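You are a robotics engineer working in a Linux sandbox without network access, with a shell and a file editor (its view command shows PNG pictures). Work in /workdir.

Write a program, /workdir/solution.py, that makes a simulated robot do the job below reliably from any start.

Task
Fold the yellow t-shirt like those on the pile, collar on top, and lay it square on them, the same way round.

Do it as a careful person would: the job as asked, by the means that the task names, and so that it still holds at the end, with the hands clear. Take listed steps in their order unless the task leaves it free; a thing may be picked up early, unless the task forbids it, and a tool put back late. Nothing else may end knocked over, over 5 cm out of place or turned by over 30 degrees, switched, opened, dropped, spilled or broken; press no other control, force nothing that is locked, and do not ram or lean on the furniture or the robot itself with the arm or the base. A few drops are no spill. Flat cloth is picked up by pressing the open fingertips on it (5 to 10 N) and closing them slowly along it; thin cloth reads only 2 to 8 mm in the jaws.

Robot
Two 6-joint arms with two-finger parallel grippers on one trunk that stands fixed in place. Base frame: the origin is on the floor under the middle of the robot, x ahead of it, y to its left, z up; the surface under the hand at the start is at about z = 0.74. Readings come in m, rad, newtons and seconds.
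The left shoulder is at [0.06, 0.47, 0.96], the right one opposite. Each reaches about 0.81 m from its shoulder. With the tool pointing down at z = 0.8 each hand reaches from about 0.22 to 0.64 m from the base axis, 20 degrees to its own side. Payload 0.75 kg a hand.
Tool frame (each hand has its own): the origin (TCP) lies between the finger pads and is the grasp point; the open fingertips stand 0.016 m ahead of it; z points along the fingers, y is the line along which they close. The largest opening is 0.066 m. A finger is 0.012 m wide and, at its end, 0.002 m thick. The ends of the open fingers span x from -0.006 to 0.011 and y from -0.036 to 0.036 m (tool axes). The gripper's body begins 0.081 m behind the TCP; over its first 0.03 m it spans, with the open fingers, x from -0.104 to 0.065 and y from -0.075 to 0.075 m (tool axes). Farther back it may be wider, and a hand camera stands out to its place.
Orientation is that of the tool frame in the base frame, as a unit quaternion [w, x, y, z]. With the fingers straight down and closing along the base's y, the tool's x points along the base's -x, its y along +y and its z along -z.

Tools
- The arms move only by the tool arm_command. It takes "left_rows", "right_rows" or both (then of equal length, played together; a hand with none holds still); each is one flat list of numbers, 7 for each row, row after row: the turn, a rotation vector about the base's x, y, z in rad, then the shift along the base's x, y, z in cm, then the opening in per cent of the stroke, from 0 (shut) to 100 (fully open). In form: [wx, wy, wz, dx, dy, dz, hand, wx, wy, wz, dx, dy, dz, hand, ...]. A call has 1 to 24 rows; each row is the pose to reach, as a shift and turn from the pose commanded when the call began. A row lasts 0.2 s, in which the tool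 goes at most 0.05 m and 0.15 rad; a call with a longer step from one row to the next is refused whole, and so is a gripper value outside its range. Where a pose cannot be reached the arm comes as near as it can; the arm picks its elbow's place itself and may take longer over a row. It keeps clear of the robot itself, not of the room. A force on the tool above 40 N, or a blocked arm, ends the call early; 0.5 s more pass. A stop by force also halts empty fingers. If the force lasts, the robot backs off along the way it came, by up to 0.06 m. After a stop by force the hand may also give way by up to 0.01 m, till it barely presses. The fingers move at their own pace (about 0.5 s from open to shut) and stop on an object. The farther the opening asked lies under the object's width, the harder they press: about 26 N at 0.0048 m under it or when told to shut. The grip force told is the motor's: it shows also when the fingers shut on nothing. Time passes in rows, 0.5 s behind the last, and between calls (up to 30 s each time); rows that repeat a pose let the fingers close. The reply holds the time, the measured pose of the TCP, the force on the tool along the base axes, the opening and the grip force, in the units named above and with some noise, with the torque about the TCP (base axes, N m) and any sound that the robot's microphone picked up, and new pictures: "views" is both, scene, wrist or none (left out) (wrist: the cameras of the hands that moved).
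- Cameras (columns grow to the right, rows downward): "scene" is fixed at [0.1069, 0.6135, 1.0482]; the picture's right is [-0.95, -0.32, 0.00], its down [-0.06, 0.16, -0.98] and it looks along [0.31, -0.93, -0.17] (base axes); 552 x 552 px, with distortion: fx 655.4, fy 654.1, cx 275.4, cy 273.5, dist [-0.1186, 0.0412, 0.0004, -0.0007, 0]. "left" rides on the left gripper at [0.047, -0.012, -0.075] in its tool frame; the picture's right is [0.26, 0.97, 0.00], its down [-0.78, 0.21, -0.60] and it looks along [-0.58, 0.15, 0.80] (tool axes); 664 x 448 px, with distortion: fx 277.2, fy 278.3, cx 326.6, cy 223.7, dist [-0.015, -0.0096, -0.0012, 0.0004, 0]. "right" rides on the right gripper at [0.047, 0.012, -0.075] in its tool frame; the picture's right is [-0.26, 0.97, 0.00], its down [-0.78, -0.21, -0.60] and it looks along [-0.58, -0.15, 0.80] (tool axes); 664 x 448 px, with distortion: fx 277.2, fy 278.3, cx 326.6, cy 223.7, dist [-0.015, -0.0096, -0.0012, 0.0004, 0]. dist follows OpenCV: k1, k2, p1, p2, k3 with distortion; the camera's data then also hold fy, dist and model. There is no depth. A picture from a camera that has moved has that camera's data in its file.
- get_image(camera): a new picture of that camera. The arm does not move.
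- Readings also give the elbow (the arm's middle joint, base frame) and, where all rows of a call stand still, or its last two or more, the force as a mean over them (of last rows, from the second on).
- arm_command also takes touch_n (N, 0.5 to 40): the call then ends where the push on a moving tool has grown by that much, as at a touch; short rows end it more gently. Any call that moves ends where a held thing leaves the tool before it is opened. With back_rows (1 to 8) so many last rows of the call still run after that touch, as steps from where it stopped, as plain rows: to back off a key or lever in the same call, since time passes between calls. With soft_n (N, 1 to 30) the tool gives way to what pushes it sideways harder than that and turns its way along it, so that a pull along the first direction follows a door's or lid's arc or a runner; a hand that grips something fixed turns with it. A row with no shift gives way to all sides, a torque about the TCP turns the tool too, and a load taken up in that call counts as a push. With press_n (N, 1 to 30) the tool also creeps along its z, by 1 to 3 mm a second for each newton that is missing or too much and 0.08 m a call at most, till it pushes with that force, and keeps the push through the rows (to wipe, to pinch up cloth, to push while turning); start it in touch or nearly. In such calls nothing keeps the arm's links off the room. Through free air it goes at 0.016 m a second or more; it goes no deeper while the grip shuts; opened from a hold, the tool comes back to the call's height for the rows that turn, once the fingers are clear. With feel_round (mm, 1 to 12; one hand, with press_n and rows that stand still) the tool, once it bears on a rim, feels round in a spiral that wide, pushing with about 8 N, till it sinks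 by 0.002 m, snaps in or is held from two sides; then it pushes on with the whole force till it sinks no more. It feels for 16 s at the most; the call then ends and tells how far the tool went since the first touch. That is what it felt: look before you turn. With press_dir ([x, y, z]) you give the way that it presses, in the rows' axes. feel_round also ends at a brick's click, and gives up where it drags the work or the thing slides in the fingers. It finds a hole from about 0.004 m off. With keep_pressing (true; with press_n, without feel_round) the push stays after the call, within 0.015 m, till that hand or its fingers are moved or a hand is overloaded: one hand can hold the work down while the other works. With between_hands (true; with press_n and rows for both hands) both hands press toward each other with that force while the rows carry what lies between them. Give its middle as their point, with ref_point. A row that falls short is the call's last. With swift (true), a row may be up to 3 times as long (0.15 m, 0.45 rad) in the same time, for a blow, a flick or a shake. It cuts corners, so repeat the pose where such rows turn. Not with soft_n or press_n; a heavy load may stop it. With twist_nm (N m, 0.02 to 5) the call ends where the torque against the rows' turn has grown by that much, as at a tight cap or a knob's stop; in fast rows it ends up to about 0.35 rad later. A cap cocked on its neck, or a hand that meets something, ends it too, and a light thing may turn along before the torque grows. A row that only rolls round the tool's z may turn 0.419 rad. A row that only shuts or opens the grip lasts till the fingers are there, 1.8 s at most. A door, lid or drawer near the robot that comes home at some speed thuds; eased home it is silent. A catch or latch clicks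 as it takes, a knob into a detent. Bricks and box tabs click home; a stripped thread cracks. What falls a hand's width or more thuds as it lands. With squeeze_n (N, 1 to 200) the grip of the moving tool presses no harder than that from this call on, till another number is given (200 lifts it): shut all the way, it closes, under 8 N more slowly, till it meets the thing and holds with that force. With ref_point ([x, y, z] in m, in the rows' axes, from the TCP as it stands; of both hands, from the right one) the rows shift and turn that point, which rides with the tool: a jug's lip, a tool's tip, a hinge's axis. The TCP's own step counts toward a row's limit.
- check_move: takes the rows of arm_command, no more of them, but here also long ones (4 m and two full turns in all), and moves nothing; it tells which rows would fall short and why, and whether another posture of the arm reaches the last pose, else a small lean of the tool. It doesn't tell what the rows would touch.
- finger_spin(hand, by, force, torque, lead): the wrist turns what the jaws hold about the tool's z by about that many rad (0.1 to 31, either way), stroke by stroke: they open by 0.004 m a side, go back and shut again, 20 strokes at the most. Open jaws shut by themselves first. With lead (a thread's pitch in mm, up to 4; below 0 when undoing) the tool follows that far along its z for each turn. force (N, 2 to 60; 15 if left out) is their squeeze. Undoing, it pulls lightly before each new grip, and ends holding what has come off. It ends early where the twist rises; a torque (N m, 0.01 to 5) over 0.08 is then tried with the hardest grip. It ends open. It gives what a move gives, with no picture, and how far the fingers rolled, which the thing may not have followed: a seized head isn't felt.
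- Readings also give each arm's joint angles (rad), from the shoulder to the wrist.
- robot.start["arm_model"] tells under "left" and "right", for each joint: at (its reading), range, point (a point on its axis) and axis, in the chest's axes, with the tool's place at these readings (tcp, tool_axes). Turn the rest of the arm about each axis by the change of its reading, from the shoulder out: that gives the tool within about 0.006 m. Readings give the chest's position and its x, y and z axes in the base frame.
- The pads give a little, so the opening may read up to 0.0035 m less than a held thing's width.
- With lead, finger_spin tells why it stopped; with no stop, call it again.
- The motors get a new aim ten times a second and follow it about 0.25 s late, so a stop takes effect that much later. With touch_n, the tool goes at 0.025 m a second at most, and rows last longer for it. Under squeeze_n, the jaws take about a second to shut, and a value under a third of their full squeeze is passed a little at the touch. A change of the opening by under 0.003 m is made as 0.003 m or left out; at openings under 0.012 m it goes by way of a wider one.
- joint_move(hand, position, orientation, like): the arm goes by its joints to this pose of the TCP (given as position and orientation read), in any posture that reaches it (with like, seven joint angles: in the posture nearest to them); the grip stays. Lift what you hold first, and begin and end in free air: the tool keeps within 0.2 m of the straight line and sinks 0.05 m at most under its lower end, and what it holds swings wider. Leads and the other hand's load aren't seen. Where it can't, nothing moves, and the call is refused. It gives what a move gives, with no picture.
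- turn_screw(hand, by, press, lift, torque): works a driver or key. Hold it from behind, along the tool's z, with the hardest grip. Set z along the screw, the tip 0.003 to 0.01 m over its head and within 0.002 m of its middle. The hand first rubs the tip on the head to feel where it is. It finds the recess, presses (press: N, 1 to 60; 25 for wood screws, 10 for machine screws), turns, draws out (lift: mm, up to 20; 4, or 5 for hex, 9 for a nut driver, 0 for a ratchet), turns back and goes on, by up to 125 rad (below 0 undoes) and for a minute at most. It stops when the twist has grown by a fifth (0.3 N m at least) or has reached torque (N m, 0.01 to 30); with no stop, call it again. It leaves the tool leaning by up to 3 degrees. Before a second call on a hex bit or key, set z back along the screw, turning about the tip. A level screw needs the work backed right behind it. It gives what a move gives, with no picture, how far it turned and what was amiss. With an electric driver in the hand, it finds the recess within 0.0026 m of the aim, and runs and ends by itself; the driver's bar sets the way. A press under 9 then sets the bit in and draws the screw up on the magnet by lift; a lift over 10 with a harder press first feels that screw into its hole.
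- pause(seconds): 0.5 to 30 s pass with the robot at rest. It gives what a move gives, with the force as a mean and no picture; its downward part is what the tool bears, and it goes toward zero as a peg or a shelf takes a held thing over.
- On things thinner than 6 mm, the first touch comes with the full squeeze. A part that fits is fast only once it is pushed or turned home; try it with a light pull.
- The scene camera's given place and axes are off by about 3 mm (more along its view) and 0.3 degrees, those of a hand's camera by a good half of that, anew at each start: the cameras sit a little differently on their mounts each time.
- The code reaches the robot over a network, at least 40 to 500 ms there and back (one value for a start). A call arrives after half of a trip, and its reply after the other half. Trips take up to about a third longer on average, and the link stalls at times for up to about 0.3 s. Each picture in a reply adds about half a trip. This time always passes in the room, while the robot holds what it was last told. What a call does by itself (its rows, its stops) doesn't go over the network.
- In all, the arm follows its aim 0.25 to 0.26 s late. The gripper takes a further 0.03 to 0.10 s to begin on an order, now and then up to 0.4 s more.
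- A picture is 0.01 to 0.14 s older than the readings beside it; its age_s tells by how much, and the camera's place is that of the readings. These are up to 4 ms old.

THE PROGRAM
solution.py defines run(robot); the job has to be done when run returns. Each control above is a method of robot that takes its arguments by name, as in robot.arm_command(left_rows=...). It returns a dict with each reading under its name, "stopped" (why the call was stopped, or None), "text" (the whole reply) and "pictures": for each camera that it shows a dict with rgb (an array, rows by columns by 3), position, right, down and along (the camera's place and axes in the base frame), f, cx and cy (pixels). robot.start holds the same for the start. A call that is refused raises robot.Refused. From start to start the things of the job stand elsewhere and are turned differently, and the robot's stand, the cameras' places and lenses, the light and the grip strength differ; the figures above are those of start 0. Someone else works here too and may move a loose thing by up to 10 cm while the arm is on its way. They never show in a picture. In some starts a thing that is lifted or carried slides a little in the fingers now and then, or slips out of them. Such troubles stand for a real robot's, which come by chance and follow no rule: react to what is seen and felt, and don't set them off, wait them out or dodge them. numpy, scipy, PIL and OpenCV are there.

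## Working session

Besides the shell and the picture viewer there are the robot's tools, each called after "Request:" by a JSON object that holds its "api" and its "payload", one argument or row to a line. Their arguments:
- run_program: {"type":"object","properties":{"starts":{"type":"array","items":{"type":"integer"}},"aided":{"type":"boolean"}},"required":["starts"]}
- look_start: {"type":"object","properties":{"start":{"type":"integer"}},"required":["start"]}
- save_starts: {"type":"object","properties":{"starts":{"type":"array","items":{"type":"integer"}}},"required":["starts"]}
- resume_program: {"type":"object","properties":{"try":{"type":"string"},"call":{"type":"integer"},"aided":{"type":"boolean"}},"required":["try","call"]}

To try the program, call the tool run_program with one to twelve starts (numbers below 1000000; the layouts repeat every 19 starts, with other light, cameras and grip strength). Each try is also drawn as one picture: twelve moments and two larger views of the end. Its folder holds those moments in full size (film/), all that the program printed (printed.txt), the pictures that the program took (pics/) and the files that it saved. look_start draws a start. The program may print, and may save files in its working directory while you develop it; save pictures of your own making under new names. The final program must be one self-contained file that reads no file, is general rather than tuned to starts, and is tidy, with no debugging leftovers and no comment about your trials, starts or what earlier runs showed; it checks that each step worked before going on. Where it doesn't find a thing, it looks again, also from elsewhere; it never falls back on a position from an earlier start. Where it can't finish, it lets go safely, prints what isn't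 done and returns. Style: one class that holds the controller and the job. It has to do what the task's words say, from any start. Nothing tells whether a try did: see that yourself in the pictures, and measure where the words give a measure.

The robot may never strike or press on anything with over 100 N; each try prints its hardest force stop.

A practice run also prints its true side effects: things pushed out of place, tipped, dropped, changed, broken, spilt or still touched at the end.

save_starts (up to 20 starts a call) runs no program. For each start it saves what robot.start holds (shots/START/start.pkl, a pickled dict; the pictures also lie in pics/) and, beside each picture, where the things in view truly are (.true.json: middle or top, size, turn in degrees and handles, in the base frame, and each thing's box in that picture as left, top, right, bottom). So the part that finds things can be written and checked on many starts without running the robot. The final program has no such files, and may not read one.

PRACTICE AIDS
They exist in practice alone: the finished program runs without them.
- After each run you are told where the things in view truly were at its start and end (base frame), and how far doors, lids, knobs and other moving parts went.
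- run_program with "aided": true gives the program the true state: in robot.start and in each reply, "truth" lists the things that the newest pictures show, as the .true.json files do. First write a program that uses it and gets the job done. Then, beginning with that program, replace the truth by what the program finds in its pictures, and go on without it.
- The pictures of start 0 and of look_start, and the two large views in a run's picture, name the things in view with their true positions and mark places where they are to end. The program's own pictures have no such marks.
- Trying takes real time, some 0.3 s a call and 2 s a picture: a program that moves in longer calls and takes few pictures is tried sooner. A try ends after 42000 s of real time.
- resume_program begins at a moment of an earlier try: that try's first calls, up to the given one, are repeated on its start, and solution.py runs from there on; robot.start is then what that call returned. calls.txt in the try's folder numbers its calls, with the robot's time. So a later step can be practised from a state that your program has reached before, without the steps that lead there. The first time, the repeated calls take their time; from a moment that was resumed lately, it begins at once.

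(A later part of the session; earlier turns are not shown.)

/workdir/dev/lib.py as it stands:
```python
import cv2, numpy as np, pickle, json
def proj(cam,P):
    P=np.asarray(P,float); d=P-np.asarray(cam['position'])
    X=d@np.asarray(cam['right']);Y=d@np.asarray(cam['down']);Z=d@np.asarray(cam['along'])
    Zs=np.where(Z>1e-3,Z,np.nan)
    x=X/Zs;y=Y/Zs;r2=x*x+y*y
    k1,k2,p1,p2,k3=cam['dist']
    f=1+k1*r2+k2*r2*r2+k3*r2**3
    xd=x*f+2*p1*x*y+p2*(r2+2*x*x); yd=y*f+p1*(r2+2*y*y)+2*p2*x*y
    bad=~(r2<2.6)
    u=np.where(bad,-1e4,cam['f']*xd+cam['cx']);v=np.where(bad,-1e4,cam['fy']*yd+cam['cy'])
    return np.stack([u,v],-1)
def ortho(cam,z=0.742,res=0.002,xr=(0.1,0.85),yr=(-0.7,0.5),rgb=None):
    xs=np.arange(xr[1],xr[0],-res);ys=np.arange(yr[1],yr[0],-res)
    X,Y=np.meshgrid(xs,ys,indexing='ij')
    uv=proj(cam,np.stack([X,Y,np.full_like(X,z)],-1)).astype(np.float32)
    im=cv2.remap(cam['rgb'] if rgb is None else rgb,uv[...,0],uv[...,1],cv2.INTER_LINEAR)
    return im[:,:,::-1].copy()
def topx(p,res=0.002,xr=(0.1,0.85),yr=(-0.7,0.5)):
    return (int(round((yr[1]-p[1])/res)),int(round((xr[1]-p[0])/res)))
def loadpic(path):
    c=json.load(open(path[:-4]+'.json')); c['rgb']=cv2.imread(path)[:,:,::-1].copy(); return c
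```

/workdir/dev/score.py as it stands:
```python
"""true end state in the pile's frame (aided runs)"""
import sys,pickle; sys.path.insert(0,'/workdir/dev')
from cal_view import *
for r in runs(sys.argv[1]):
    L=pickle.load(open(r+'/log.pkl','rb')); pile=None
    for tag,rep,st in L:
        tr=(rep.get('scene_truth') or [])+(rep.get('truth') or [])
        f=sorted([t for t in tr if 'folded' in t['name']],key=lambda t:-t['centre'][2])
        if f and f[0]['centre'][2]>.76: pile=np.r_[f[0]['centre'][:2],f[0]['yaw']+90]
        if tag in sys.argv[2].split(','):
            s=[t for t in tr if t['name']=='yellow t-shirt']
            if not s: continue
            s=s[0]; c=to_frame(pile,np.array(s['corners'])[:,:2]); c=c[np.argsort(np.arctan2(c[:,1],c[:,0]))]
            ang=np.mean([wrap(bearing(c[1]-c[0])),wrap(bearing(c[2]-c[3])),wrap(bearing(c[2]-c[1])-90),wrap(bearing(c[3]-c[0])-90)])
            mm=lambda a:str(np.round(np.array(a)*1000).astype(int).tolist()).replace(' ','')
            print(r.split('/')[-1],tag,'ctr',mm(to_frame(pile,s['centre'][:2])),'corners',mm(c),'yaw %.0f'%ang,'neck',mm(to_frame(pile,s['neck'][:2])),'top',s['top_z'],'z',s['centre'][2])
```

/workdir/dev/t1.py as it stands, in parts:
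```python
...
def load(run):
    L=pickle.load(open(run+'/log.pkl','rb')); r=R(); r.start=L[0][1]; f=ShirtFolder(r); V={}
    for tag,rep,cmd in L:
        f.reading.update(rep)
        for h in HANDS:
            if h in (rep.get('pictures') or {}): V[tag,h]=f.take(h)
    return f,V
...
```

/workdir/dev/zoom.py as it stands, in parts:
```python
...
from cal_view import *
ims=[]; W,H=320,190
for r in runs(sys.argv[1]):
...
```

```bash
cd /workdir; for d in runs/021_*; do echo "== $(basename $d) $(grep ^cal $d/notes.txt | sed 's/.*key/key/' | cut -c1-32)"; grep -E "^(pinch|lay1|lay3|spun|sq|packet|withdraw|hung|laid)" $d/notes.txt | cut -c1-130 | sed 's/ None//' | tr '\n' ';'; echo; done; OMP_NUM_THREADS=1 python3 dev/score.py '021_*' end; OMP_NUM_THREADS=1 python3 dev/cal_view.py '021_*' 300 sq1:right:pile:.055 /4
```

```text
== 021_start38 key 0 
pinch1 t=39 [0.0051,0.0024];pinch2 t=60 [0.0054,0.0031];pinch3 t=95 [0.0024,0.0027];hung t=98 [0.002,0.0027];laid t=102 [0.002,0.0027];packet t=109 [0.392,-0.007,181.899,0.217,0.199];spun t=130 [0.359,-0.163,6.271,0.213,0.195] [0.365,-0.437,1.794];pinch4 t=141 [0.0092];lay1 t=142 [0.0088];lay3 t=148 [0.0088];sq1 t=155 [0.006,-0.002,3.0];
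== 021_start40 key 2 {'edge_bite': 0.078, 'edge
pinch1 t=39 [0.0048,0.0018];pinch2 t=60 [0.0042,0.0028];pinch3 t=95 [0.0036,0.0036];hung t=98 [0.002,0.0034];laid t=102 [0.002,0.0034];packet t=109 [0.398,-0.005,180.842,0.211,0.199];spun t=129 [0.317,-0.097,16.384,0.214,0.197] [0.324,-0.367,5.061];pinch4 t=142 [0.012];lay1 t=143 [0.0118];lay3 t=148 [0.0118];sq1 t=155 [0.006,-0.002,-1.0];
== 021_start41 key 3 {'edge_bite': 0.066, 'edge
pinch1 t=43 [0.0038,0.0019];pinch2 t=67 [0.0038,0.0027];pinch3 t=106 [0.0022,0.0022];hung t=109 [0.0019,0.0022];laid t=113 [0.0019,0.0022];packet t=121 [0.394,-0.015,177.814,0.216,0.228];spun t=144 [0.432,-0.14,-4.324,0.212,0.215] [0.391,-0.424,-8.661];pinch4 t=158 [0.0132];lay1 t=159 [0.0127];lay3 t=166 [0.0127];sq1 t=174 [0.008,0.0,0.0];
== 021_start43 key 5 
pinch1 t=38 [0.0034,0.0022];pinch2 t=59 [0.0036,0.0028];pinch3 t=94 [0.005,0.0034];hung t=96 [0.0022,0.0031];laid t=100 [0.0022,0.0031];packet t=107 [0.399,-0.005,182.021,0.213,0.208];spun t=129 [0.413,-0.118,-1.197,0.211,0.198] [0.361,-0.394,-11.375];pinch4 t=139 [0.007];lay1 t=140 [0.0067];lay3 t=146 [0.0067];sq1 t=152 [0.012,0.002,-2.0];
== 021_start45 key 7 {'edge_bite': 0.078, 'edge
pinch1 t=37 [0.0038,0.0015];pinch2 t=56 [0.0046,0.003];pinch3 t=89 [0.003,0.0042];hung t=91 [0.003,0.0023];laid t=94 [0.0027,0.0023];packet t=101 [0.4,0.005,182.189,0.211,0.206];spun t=120 [0.345,-0.087,6.732,0.215,0.188] [0.334,-0.364,-0.757];pinch4 t=131 [0.0118];lay1 t=132 [0.011];lay3 t=137 [0.011];sq1 t=143 [0.008,0.012,3.0];
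== 021_start46 key 8 {'edge_bite': 0.066, 'edge
pinch1 t=37 [0.0035,0.0023];pinch2 t=57 [0.0039,0.0035];pinch3 t=91 [0.0025,0.0035];hung t=93 [0.0025,0.0028];laid t=97 [0.0025,0.0028];packet t=103 [0.392,-0.01,182.954,0.211,0.2];spun t=125 [0.447,-0.188,-13.399,0.211,0.198] [0.344,-0.436,-22.73];withdraw t=139 achieve Trouble('a move was cut short: stopped in row 4 (right hand): the held thing left the tool; the commanded p;spun2 t=148 [0.448,-0.19,-12.741,0.209,0.195] [0.344,-0.436,-22.624];pinch4 t=158 [0.0101];lay1 t=160 [0.0099];lay3 t=164 [0.0099];sq1 t=171 [0.006,0.012,-3.0];
== 021_start47 key 9 {'edge_bite': 0.066, 'edge
pinch1 t=39 [0.0048,0.0027];withdraw t=42 achieve Trouble('the cloth has slipped out of the fingers');pinch2 t=61 [0.0036,0.0033];pinch3 t=96 [0.0033,0.0039];hung t=98 [0.0027,0.0009];laid t=102 [0.0027,0.0009];packet t=109 [0.402,-0.003,178.067,0.21,0.208];spun t=130 [0.367,-0.166,20.547,0.21,0.195] [0.424,-0.434,12.032];pinch4 t=141 [0.0084];lay1 t=142 [0.0081];lay3 t=148 [0.0081];sq1 t=155 [0.012,0.024,2.0];sq2 t=168 [0.008,0.01,-6.0];
== 021_start48 key 10 
pinch1 t=43 [0.0046,0.0018];pinch2 t=66 [0.0035,0.0024];pinch3 t=106 [0.0042,0.0035];hung t=108 [0.0035,0.0032];laid t=112 [0.0035,0.0032];packet t=119 [0.392,-0.005,184.048,0.215,0.202];spun t=141 [0.314,-0.176,34.379,0.214,0.197] [0.381,-0.44,24.066];pinch4 t=154 [0.0084];lay1 t=155 [0.008];lay3 t=162 [0.008];sq1 t=170 [0.006,-0.002,-1.0];
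== 021_start49 key 11 {'edge_bite': 0.078, 'edg
pinch1 t=37 [0.0048,0.0022];pinch2 t=57 [0.0048,0.0036];pinch3 t=90 [0.0053,0.0022];hung t=93 [0.0024,0.0022];laid t=96 [0.0024,0.0022];packet t=103 [0.396,-0.003,184.51,0.217,0.209];spun t=124 [0.379,-0.15,-0.316,0.218,0.204] [0.358,-0.43,-5.554];pinch4 t=136 [0.0108];lay1 t=137 [0.0103];lay3 t=141 [0.0103];sq1 t=148 [0.006,-0.004,2.0];
== 021_start51 key 13 {'edge_bite': 0.078, 'edg
pinch1 t=38 [0.005,0.0019];pinch2 t=58 [0.0053,0.0036];pinch3 t=92 [0.0038,0.0044];hung t=94 [0.0036,0.0036];laid t=98 [0.0036,0.0038];packet t=105 [0.396,0.01,181.025,0.215,0.207];spun t=124 [0.313,-0.172,29.027,0.217,0.193] [0.34,-0.444,24.485];pinch4 t=135 [0.0118];lay1 t=137 [0.0111];lay3 t=142 [0.0111];sq1 t=149 [0.006,-0.002,-3.0];
== 021_start55 key 17 
pinch1 t=37 [0.0053,0.0018];pinch2 t=56 [0.0042,0.0024];pinch3 t=88 [0.0024,0.0035];hung t=91 [0.0021,0.0032];laid t=94 [0.0021,0.0032];packet t=101 [0.402,-0.003,183.749,0.212,0.206];spun t=123 [0.448,-0.134,-0.804,0.211,0.197] [0.421,-0.41,-5.906];pinch4 t=132 [0.0095];lay1 t=134 [0.0091];lay3 t=138 [0.0091];sq1 t=145 [0.006,-0.004,2.0];
== 021_start56 key 18 {'edge_bite': 0.066, 'edg
pinch1 t=43 [0.0034,0.002];pinch2 t=66 [0.0034,0.0027];pinch3 t=105 [0.0034,0.0024];hung t=108 [0.0034,0.0024];laid t=112 [0.0034,0.0024];packet t=120 [0.393,-0.007,181.5,0.216,0.198];spun t=142 [0.401,-0.128,6.55,0.214,0.195] [0.397,-0.397,-0.595];pinch4 t=155 [0.0112];lay1 t=156 [0.0105];lay3 t=163 [0.0105];sq1 t=170 [0.006,0.004,-3.0];
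021_start38 end ctr [-4,-2] corners [[-89,-100],[100,-89],[91,102],[-107,86]] yaw 4 neck [102,3] top 0.833 z 0.797
021_start40 end ctr [-5,-6] corners [[-96,-85],[91,-90],[96,90],[-95,89]] yaw -1 neck [106,-25] top 0.832 z 0.798
021_start41 end ctr [-9,-1] corners [[-90,-93],[83,-107],[94,98],[-103,91]] yaw -0 neck [100,-2] top 0.825 z 0.796
021_start43 end ctr [-1,0] corners [[-87,-90],[104,-94],[97,99],[-96,97]] yaw 1 neck [107,-7] top 0.832 z 0.796
021_start45 end ctr [-5,0] corners [[-89,-80],[79,-116],[94,110],[-95,95]] yaw -2 neck [91,-38] top 0.83 z 0.798
021_start46 end ctr [-4,12] corners [[-83,-66],[82,-104],[78,130],[-84,114]] yaw -2 neck [102,-15] top 0.831 z 0.796
021_start47 end ctr [-9,5] corners [[-99,-62],[72,-112],[92,124],[-62,107]] yaw -7 neck [84,-37] top 0.852 z 0.796
021_start48 end ctr [-4,0] corners [[-86,-79],[102,-89],[85,101],[-107,93]] yaw 3 neck [107,1] top 0.835 z 0.796
021_start49 end ctr [-7,-8] corners [[-93,-103],[97,-93],[91,100],[-103,83]] yaw 3 neck [104,-15] top 0.833 z 0.798
021_start51 end ctr [-4,0] corners [[-88,-91],[83,-108],[89,102],[-99,85]] yaw 0 neck [98,-16] top 0.826 z 0.797
021_start55 end ctr [-4,-5] corners [[-89,-102],[102,-86],[88,99],[-109,86]] yaw 5 neck [102,-8] top 0.829 z 0.795
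021_start56 end ctr [-6,3] corners [[-86,-81],[91,-104],[84,109],[-103,97]] yaw 1 neck [97,-9] top 0.828 z 0.797
```

View /workdir/dev/s.png

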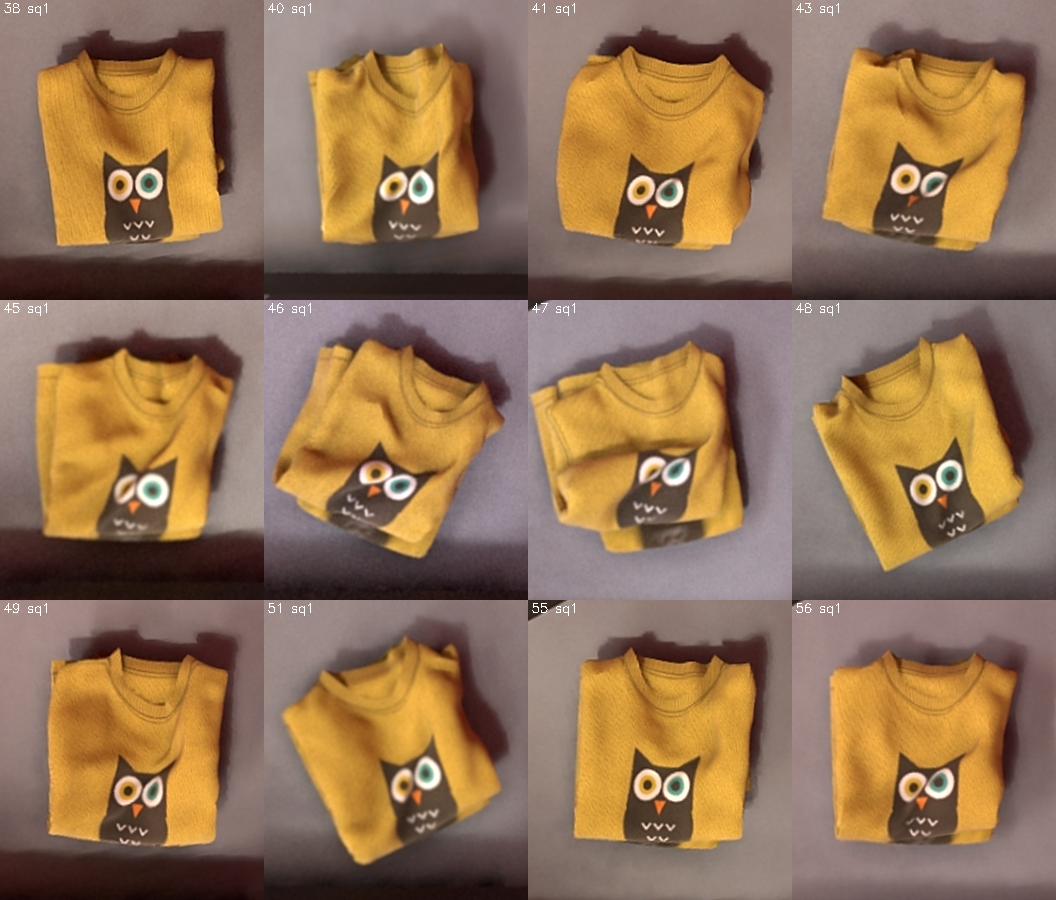

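```bash
cd /workdir && grep -n -B12 -A12 "^== withdraw" runs/021_start47/trace.txt | cut -c1-220; echo ------; grep -n -B10 -A3 "^== withdraw" runs/021_start46/trace.txt | cut -c1-260; cat runs/021_start47/notes.txt | cut -c1-150; OMP_NUM_THREADS=1 python3 dev/cal_view.py '021_start47,021_start46,021_start41,021_start38' 330 side1:right:.22,.76,-.26,.26 side2:left:.22,.76,-.18,.18 packet:right:.26,.55,-.145,.125:.02 /1
```

```text
37-   r tip=[ 0.582 -0.222  0.015] aim-p=[ 2. -2. -2.] dR=[ 0.  0. -1.] F=[3.2, 1.8, 2.7] w=0.039
38-   l tip=[ 0.292 -0.156  0.015] aim-p=[-2. -2. -2.] dR=[ 0. -0. -0.] F=[0.3, 0.8, 2.9] w=0.0363
39-t=36.7 real=407 rows=6 {'press_n': 7, 'press_dir': [0, 0, -1]} stop=None
40-   r tip=[ 0.583 -0.221 -0.001] aim-p=[ 1. -3. -5.] dR=[-0.  0. -1.] F=[-3.1, -1.7, 6.7] w=0.0387
41-   l tip=[ 0.292 -0.156 -0.   ] aim-p=[-2. -2. -5.] dR=[ 0.  0. -0.] F=[-3.8, 11.9, 8.3] w=0.0363
42-t=38.9 real=506 rows=8 {'press_n': 7, 'press_dir': [0, 0, -1]} stop=None
43-   r tip=[ 0.596 -0.209 -0.001] aim-p=[-1.  2. -5.] dR=[-0.  1. -0.] F=[-13.3, -8.1, 9.3] w=0.0048
44-   l tip=[ 0.3   -0.156  0.   ] aim-p=[ 5.  8. -5.] dR=[2. 1. 0.] F=[2.4, -12.0, 8.2] w=0.0027
45-== pinch1 t=39 [0.0048,0.0027]
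46-t=42.3 real=637 rows=13 {} stop=None
47-   r tip=[ 0.591 -0.018  0.024] aim-p=[5. 2. 8.] dR=[ 1. -1. -0.] F=[-12.4, -9.9, 2.7] w=0.0045
48-   l tip=[ 0.296 -0.062  0.005] aim-p=[ 3. -2. 19.] dR=[-3.  0. -0.] F=[4.5, -9.7, -4.2] w=0.0
49:== withdraw t=42 achieve Trouble('the cloth has slipped out of the fingers')
50-t=43.4 real=676 rows=1 {} stop=None
51-   r tip=[ 0.591 -0.017  0.024] aim-p=[ 0. -0. -0.] dR=[-0. -0. -0.] F=[-11.3, -10.1, 3.4] w=0.0045
52-t=45.5 real=736 rows=3 {} stop=None
53-   l tip=[ 0.297 -0.062  0.008] aim-p=[-1.  0. -3.] dR=[ 1.  0. -0.] F=[3.5, -8.7, -4.0] w=0.0396
54-   r tip=[ 0.592 -0.017  0.024] aim-p=[-1. -1. -0.] dR=[-0.  0. -0.] F=[-13.7, -9.9, 2.0] w=0.0399
55-t=47.0 real=768 rows=3 {} stop=None
56-   l tip=[ 0.296 -0.059  0.127] aim-p=[ 0. -3.  9.] dR=[-0. -0.  0.] F=[0.4, -1.1, -4.6] w=0.0396
57-   r tip=[ 0.592 -0.019  0.113] aim-p=[-2.  1. 23.] dR=[ 1. -1. -0.] F=[8.2, 7.4, -3.0] w=0.0399
58-t=50.2 real=776 rows=13 {'views': 'wrist'} stop=None
59-   l tip=[0.261 0.223 0.457] aim-p=[ -9.   7. -11.] dR=[ 1. -2. -1.] F=[-0.8, -0.9, -3.5] w=0.0657
60-   r tip=[ 0.271 -0.287  0.408] aim-p=[-11.  -5. -10.] dR=[0. 1. 1.] F=[7.5, 2.1, 2.2] w=0.0639
61-== side1 t=50 [0.274,-0.015,0.911] [0.257,0.252,0.25,0.332,0.267] None
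------
155-   r tip=[ 0.448 -0.229  0.16 ] aim-p=[3. 6. 0.] dR=[-0. -1.  2.] F=[-3.5, -2.2, 0.7] w=0.0637
156-t=129.2 real=2286 rows=4 {'views': 'wrist'} stop=None
157-   r tip=[ 0.447 -0.255  0.061] aim-p=[-3.  7. -1.] dR=[-0. -1.  1.] F=[1.8, 1.0, 3.1] w=0.0513
158-t=130.3 real=2299 rows=2 {} stop=None
159-   r tip=[ 0.445 -0.249  0.014] aim-p=[-0.  1. -1.] dR=[ 0. -0.  0.] F=[1.8, 0.4, 2.4] w=0.0513
160-t=132.1 real=2374 rows=6 {'press_n': 9, 'press_dir': [0, 0, -1]} stop=None
161-   r tip=[ 0.446 -0.249  0.005] aim-p=[-1.  0. -5.] dR=[0. 0. 0.] F=[-3.3, -1.8, 13.9] w=0.0508
162-t=138.8 real=2707 rows=8 {'press_n': 9, 'press_dir': [0, 0, -1]} stop=stopped in row 4 (right hand): the held thing left the tool; the commanded pose is now the measured one
163-   r tip=[ 0.447 -0.246  0.006] aim-p=[0. 0. 0.] dR=[0. 0. 0.] F=[0.8, 0.9, 5.1] w=0.0196
164-   TEXT ['stopped in row 4 (right hand): the held thing left the tool; the commanded pose is now the measured one']
165:== withdraw t=139 achieve Trouble('a move was cut short: stopped in row 4 (right hand): the held thing left the tool; the commanded pose is now the measured one')
166-t=140.2 real=2788 rows=1 {} stop=None
167-   r tip=[ 0.447 -0.246  0.007] aim-p=[-0.  0. -0.] dR=[-0. -0. -0.] F=[-1.0, -2.1, 4.4] w=0.0099
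168-t=141.9 real=2869 rows=3 {} stop=None
cal t=10 [0.742,0.198,-0.023,0.07] pile [0.423,-0.434,12.139,0.219,0.182,0.035] key 9 {'edge_bite': 0.066, 'edge_gap': 78, 'edge_lean': 0, 'edge_spare
slid t=28 [0.281,-0.001,-0.018] None
pinch1 t=39 [0.0048,0.0027]
withdraw t=42 achieve Trouble('the cloth has slipped out of the fingers')
side1 t=50 [0.274,-0.015,0.911] [0.257,0.252,0.25,0.332,0.267] None
pinch2 t=61 [0.0036,0.0033]
side2 t=71 [0.274,-0.015,0.911] [0.182,0.176,0.176,0.178,0.182] None
back t=84 [0.399,-0.004,-0.175,0.426,0.177] None
pinch3 t=96 [0.0033,0.0039]
hung t=98 [0.0027,0.0009]
laid t=102 [0.0027,0.0009]
packet t=109 [0.402,-0.003,178.067,0.21,0.208] None
spun t=130 [0.367,-0.166,20.547,0.21,0.195] [0.424,-0.434,12.032] None
pinch4 t=141 [0.0084]
lay1 t=142 [0.0081]
lay2 t=145 [0.0081]
lay3 t=148 [0.0081]
sq1 t=155 [0.012,0.024,2.0]
sq2 t=168 [0.008,0.01,-6.0]
end t=168 
```

View /workdir/dev/s.png

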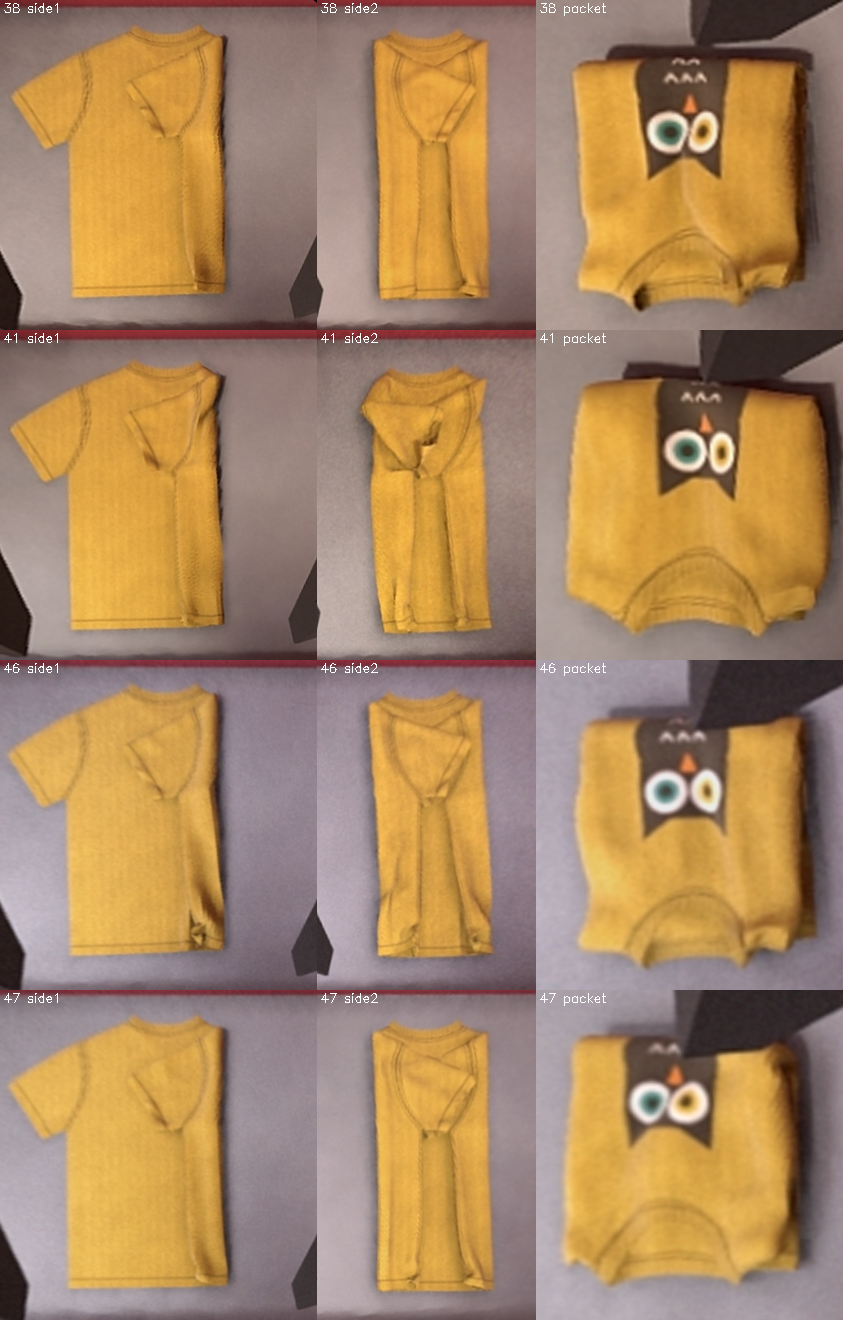

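```bash
cd /workdir && sed -i 's/W,H=320,190/W,H=int(__import__("os").environ.get("ZW",320)),int(__import__("os").environ.get("ZH",190))/' dev/zoom.py && ZW=420 ZH=250 OMP_NUM_THREADS=1 python3 dev/zoom.py '021_start38,021_start43,021_start48,021_start55,020_start20,020_start23,020_start25,020_start33,020_start34,020_start35,019_start1,019_start5' end 3
```

```text
(no output)
```

View /workdir/dev/s.png

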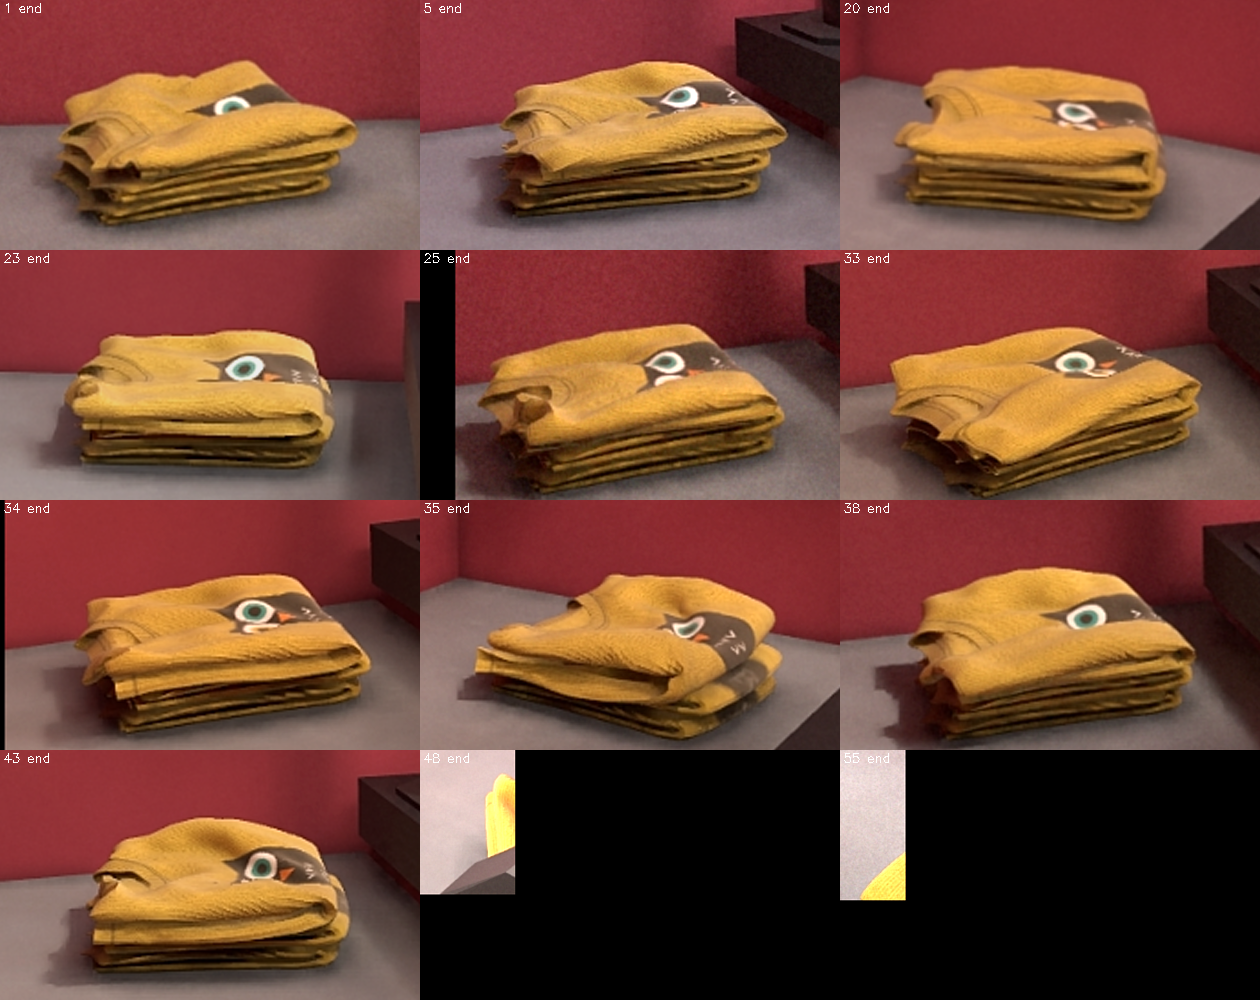

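View /workdir/runs/021_start43/film.png

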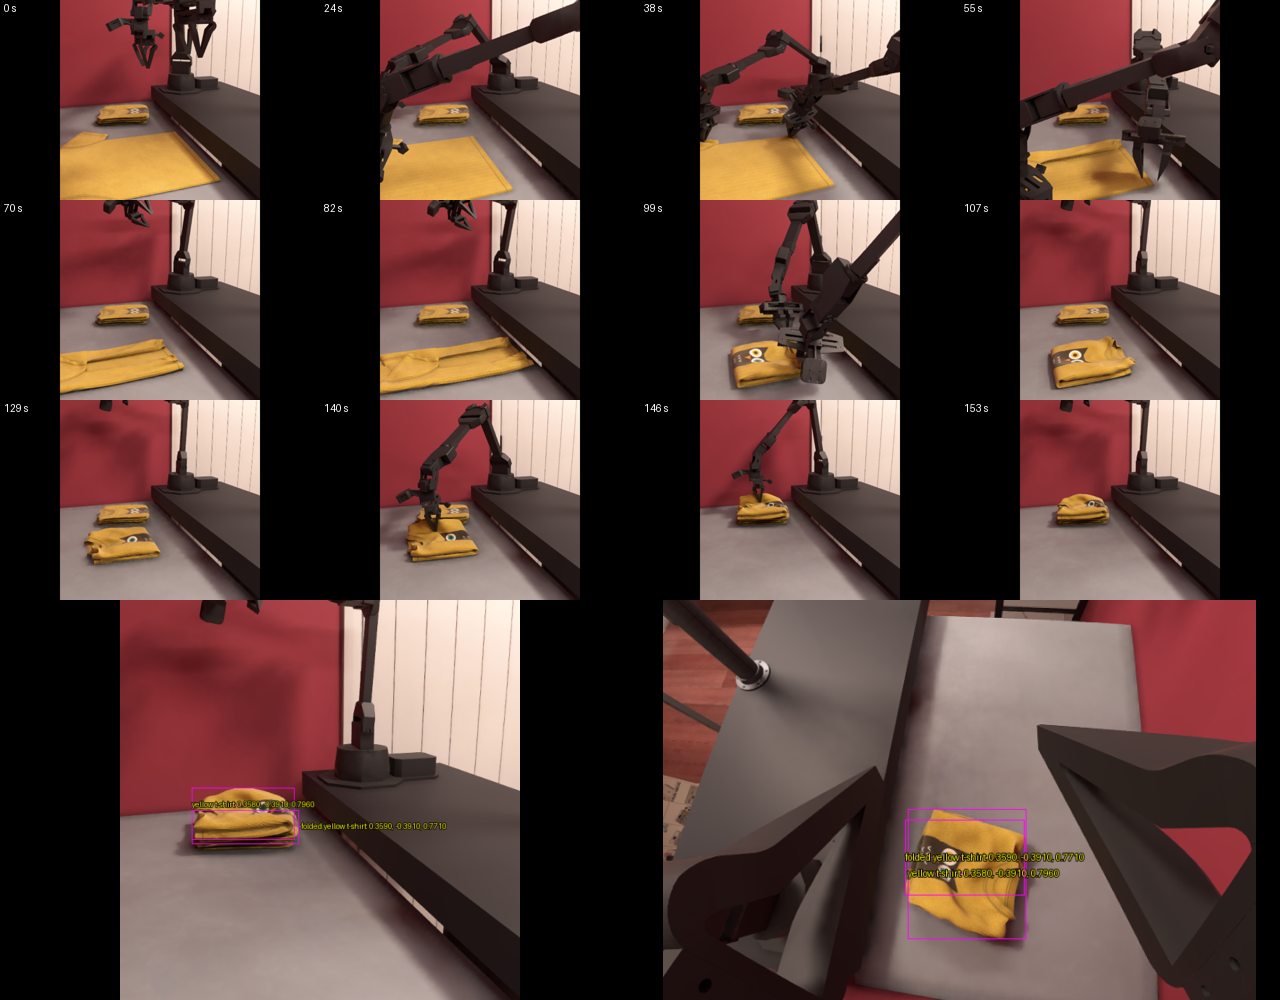

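```bash
cd /workdir && OMP_NUM_THREADS=1 python3 - <<'E'
import glob,re,pickle,numpy as np
bad={'019_start4','019_start14','019_start16','020_start19','020_start26','020_start27','020_start28'}
for r in sorted(glob.glob('runs/019_*')+glob.glob('runs/020_*')+glob.glob('runs/021_*')):
    t=open(r+'/notes.txt').read(); p=[eval(x) for x in re.findall(r'pinch\d+ t=\d+ (\[.*?\])',t)]; l=re.findall(r'lay1 t=\d+ (\[.*?\])',t)
    if not l: continue
    L=pickle.load(open(r+'/log.pkl','rb')); i=[i for i,x in enumerate(L) if x[0]=='lay1'][0]
    two=[x for x in p if len(x)==2]; cuff=(two[0][0]+two[1][0])/2; w=eval(l[0])[0]
    print(r[5:].ljust(12),'BAD' if r[5:] in bad else '   ','cuff %.1f pinch %.1f lift %.1f ratio %.2f'%(cuff*1e3,p[-1][0]*1e3,w*1e3,w/cuff),'gripN',L[i][1]['right_grip_force'])
E
```

```text
019_start0       cuff 4.0 pinch 7.4 lift 6.7 ratio 1.65 gripN 13.9
019_start1       cuff 4.2 pinch 8.6 lift 7.8 ratio 1.86 gripN 10.9
019_start12      cuff 5.2 pinch 7.3 lift 7.3 ratio 1.40 gripN 20.1
019_start13      cuff 4.3 pinch 7.6 lift 7.0 ratio 1.63 gripN 19.4
019_start14  BAD cuff 5.2 pinch 5.6 lift 5.6 ratio 1.08 gripN 18.7
019_start15      cuff 4.7 pinch 7.3 lift 6.7 ratio 1.43 gripN 13.9
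019_start16  BAD cuff 4.2 pinch 6.2 lift 5.7 ratio 1.37 gripN 32.5
019_start4   BAD cuff 5.0 pinch 6.4 lift 6.1 ratio 1.21 gripN 11.8
019_start5       cuff 4.8 pinch 8.0 lift 7.7 ratio 1.62 gripN 19.1
019_start6       cuff 4.0 pinch 8.1 lift 8.1 ratio 2.05 gripN 14.8
019_start7       cuff 4.0 pinch 5.9 lift 5.9 ratio 1.46 gripN 22.5
019_start9       cuff 3.6 pinch 7.1 lift 6.8 ratio 1.92 gripN 20.6
020_start19  BAD cuff 4.2 pinch 6.7 lift 4.9 ratio 1.17 gripN 28.0
020_start20      cuff 4.5 pinch 7.0 lift 6.3 ratio 1.42 gripN 13.2
020_start23      cuff 4.8 pinch 7.5 lift 7.2 ratio 1.52 gripN 20.4
020_start25      cuff 5.5 pinch 7.5 lift 6.5 ratio 1.18 gripN 13.4
020_start26  BAD cuff 3.9 pinch 6.0 lift 5.0 ratio 1.28 gripN 19.9
020_start27  BAD cuff 3.9 pinch 5.9 lift 5.0 ratio 1.30 gripN 21.7
020_start28  BAD cuff 3.2 pinch 4.3 lift 3.8 ratio 1.17 gripN 9.7
020_start31      cuff 4.2 pinch 8.1 lift 7.4 ratio 1.74 gripN 19.1
020_start33      cuff 4.7 pinch 8.0 lift 7.4 ratio 1.57 gripN 13.1
020_start34      cuff 5.0 pinch 8.6 lift 7.1 ratio 1.41 gripN 12.0
020_start35      cuff 5.1 pinch 8.3 lift 7.7 ratio 1.51 gripN 21.0
021_start38      cuff 5.2 pinch 9.2 lift 8.8 ratio 1.68 gripN 32.8
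021_start40      cuff 4.5 pinch 12.0 lift 11.8 ratio 2.62 gripN 31.4
021_start41      cuff 3.8 pinch 13.2 lift 12.7 ratio 3.34 gripN 32.5
021_start43      cuff 3.5 pinch 7.0 lift 6.7 ratio 1.91 gripN 23.0
021_start45      cuff 4.2 pinch 11.8 lift 11.0 ratio 2.62 gripN 26.9
021_start46      cuff 3.7 pinch 10.1 lift 9.9 ratio 2.68 gripN 28.8
021_start47      cuff 4.2 pinch 8.4 lift 8.1 ratio 1.93 gripN 28.1
021_start48      cuff 4.0 pinch 8.4 lift 8.0 ratio 1.98 gripN 26.2
021_start49      cuff 4.8 pinch 10.8 lift 10.3 ratio 2.15 gripN 30.8
021_start51      cuff 5.2 pinch 11.8 lift 11.1 ratio 2.16 gripN 24.4
021_start55      cuff 4.8 pinch 9.5 lift 9.1 ratio 1.92 gripN 32.3
021_start56      cuff 3.4 pinch 11.2 lift 10.5 ratio 3.09 gripN 32.4
```

```bash
cd /workdir && OMP_NUM_THREADS=1 python3 dev/cal_view.py '021_*,020_*' 300 side2:left:.24,.76,-.15,.13 /8
```

```text
(no output)
```

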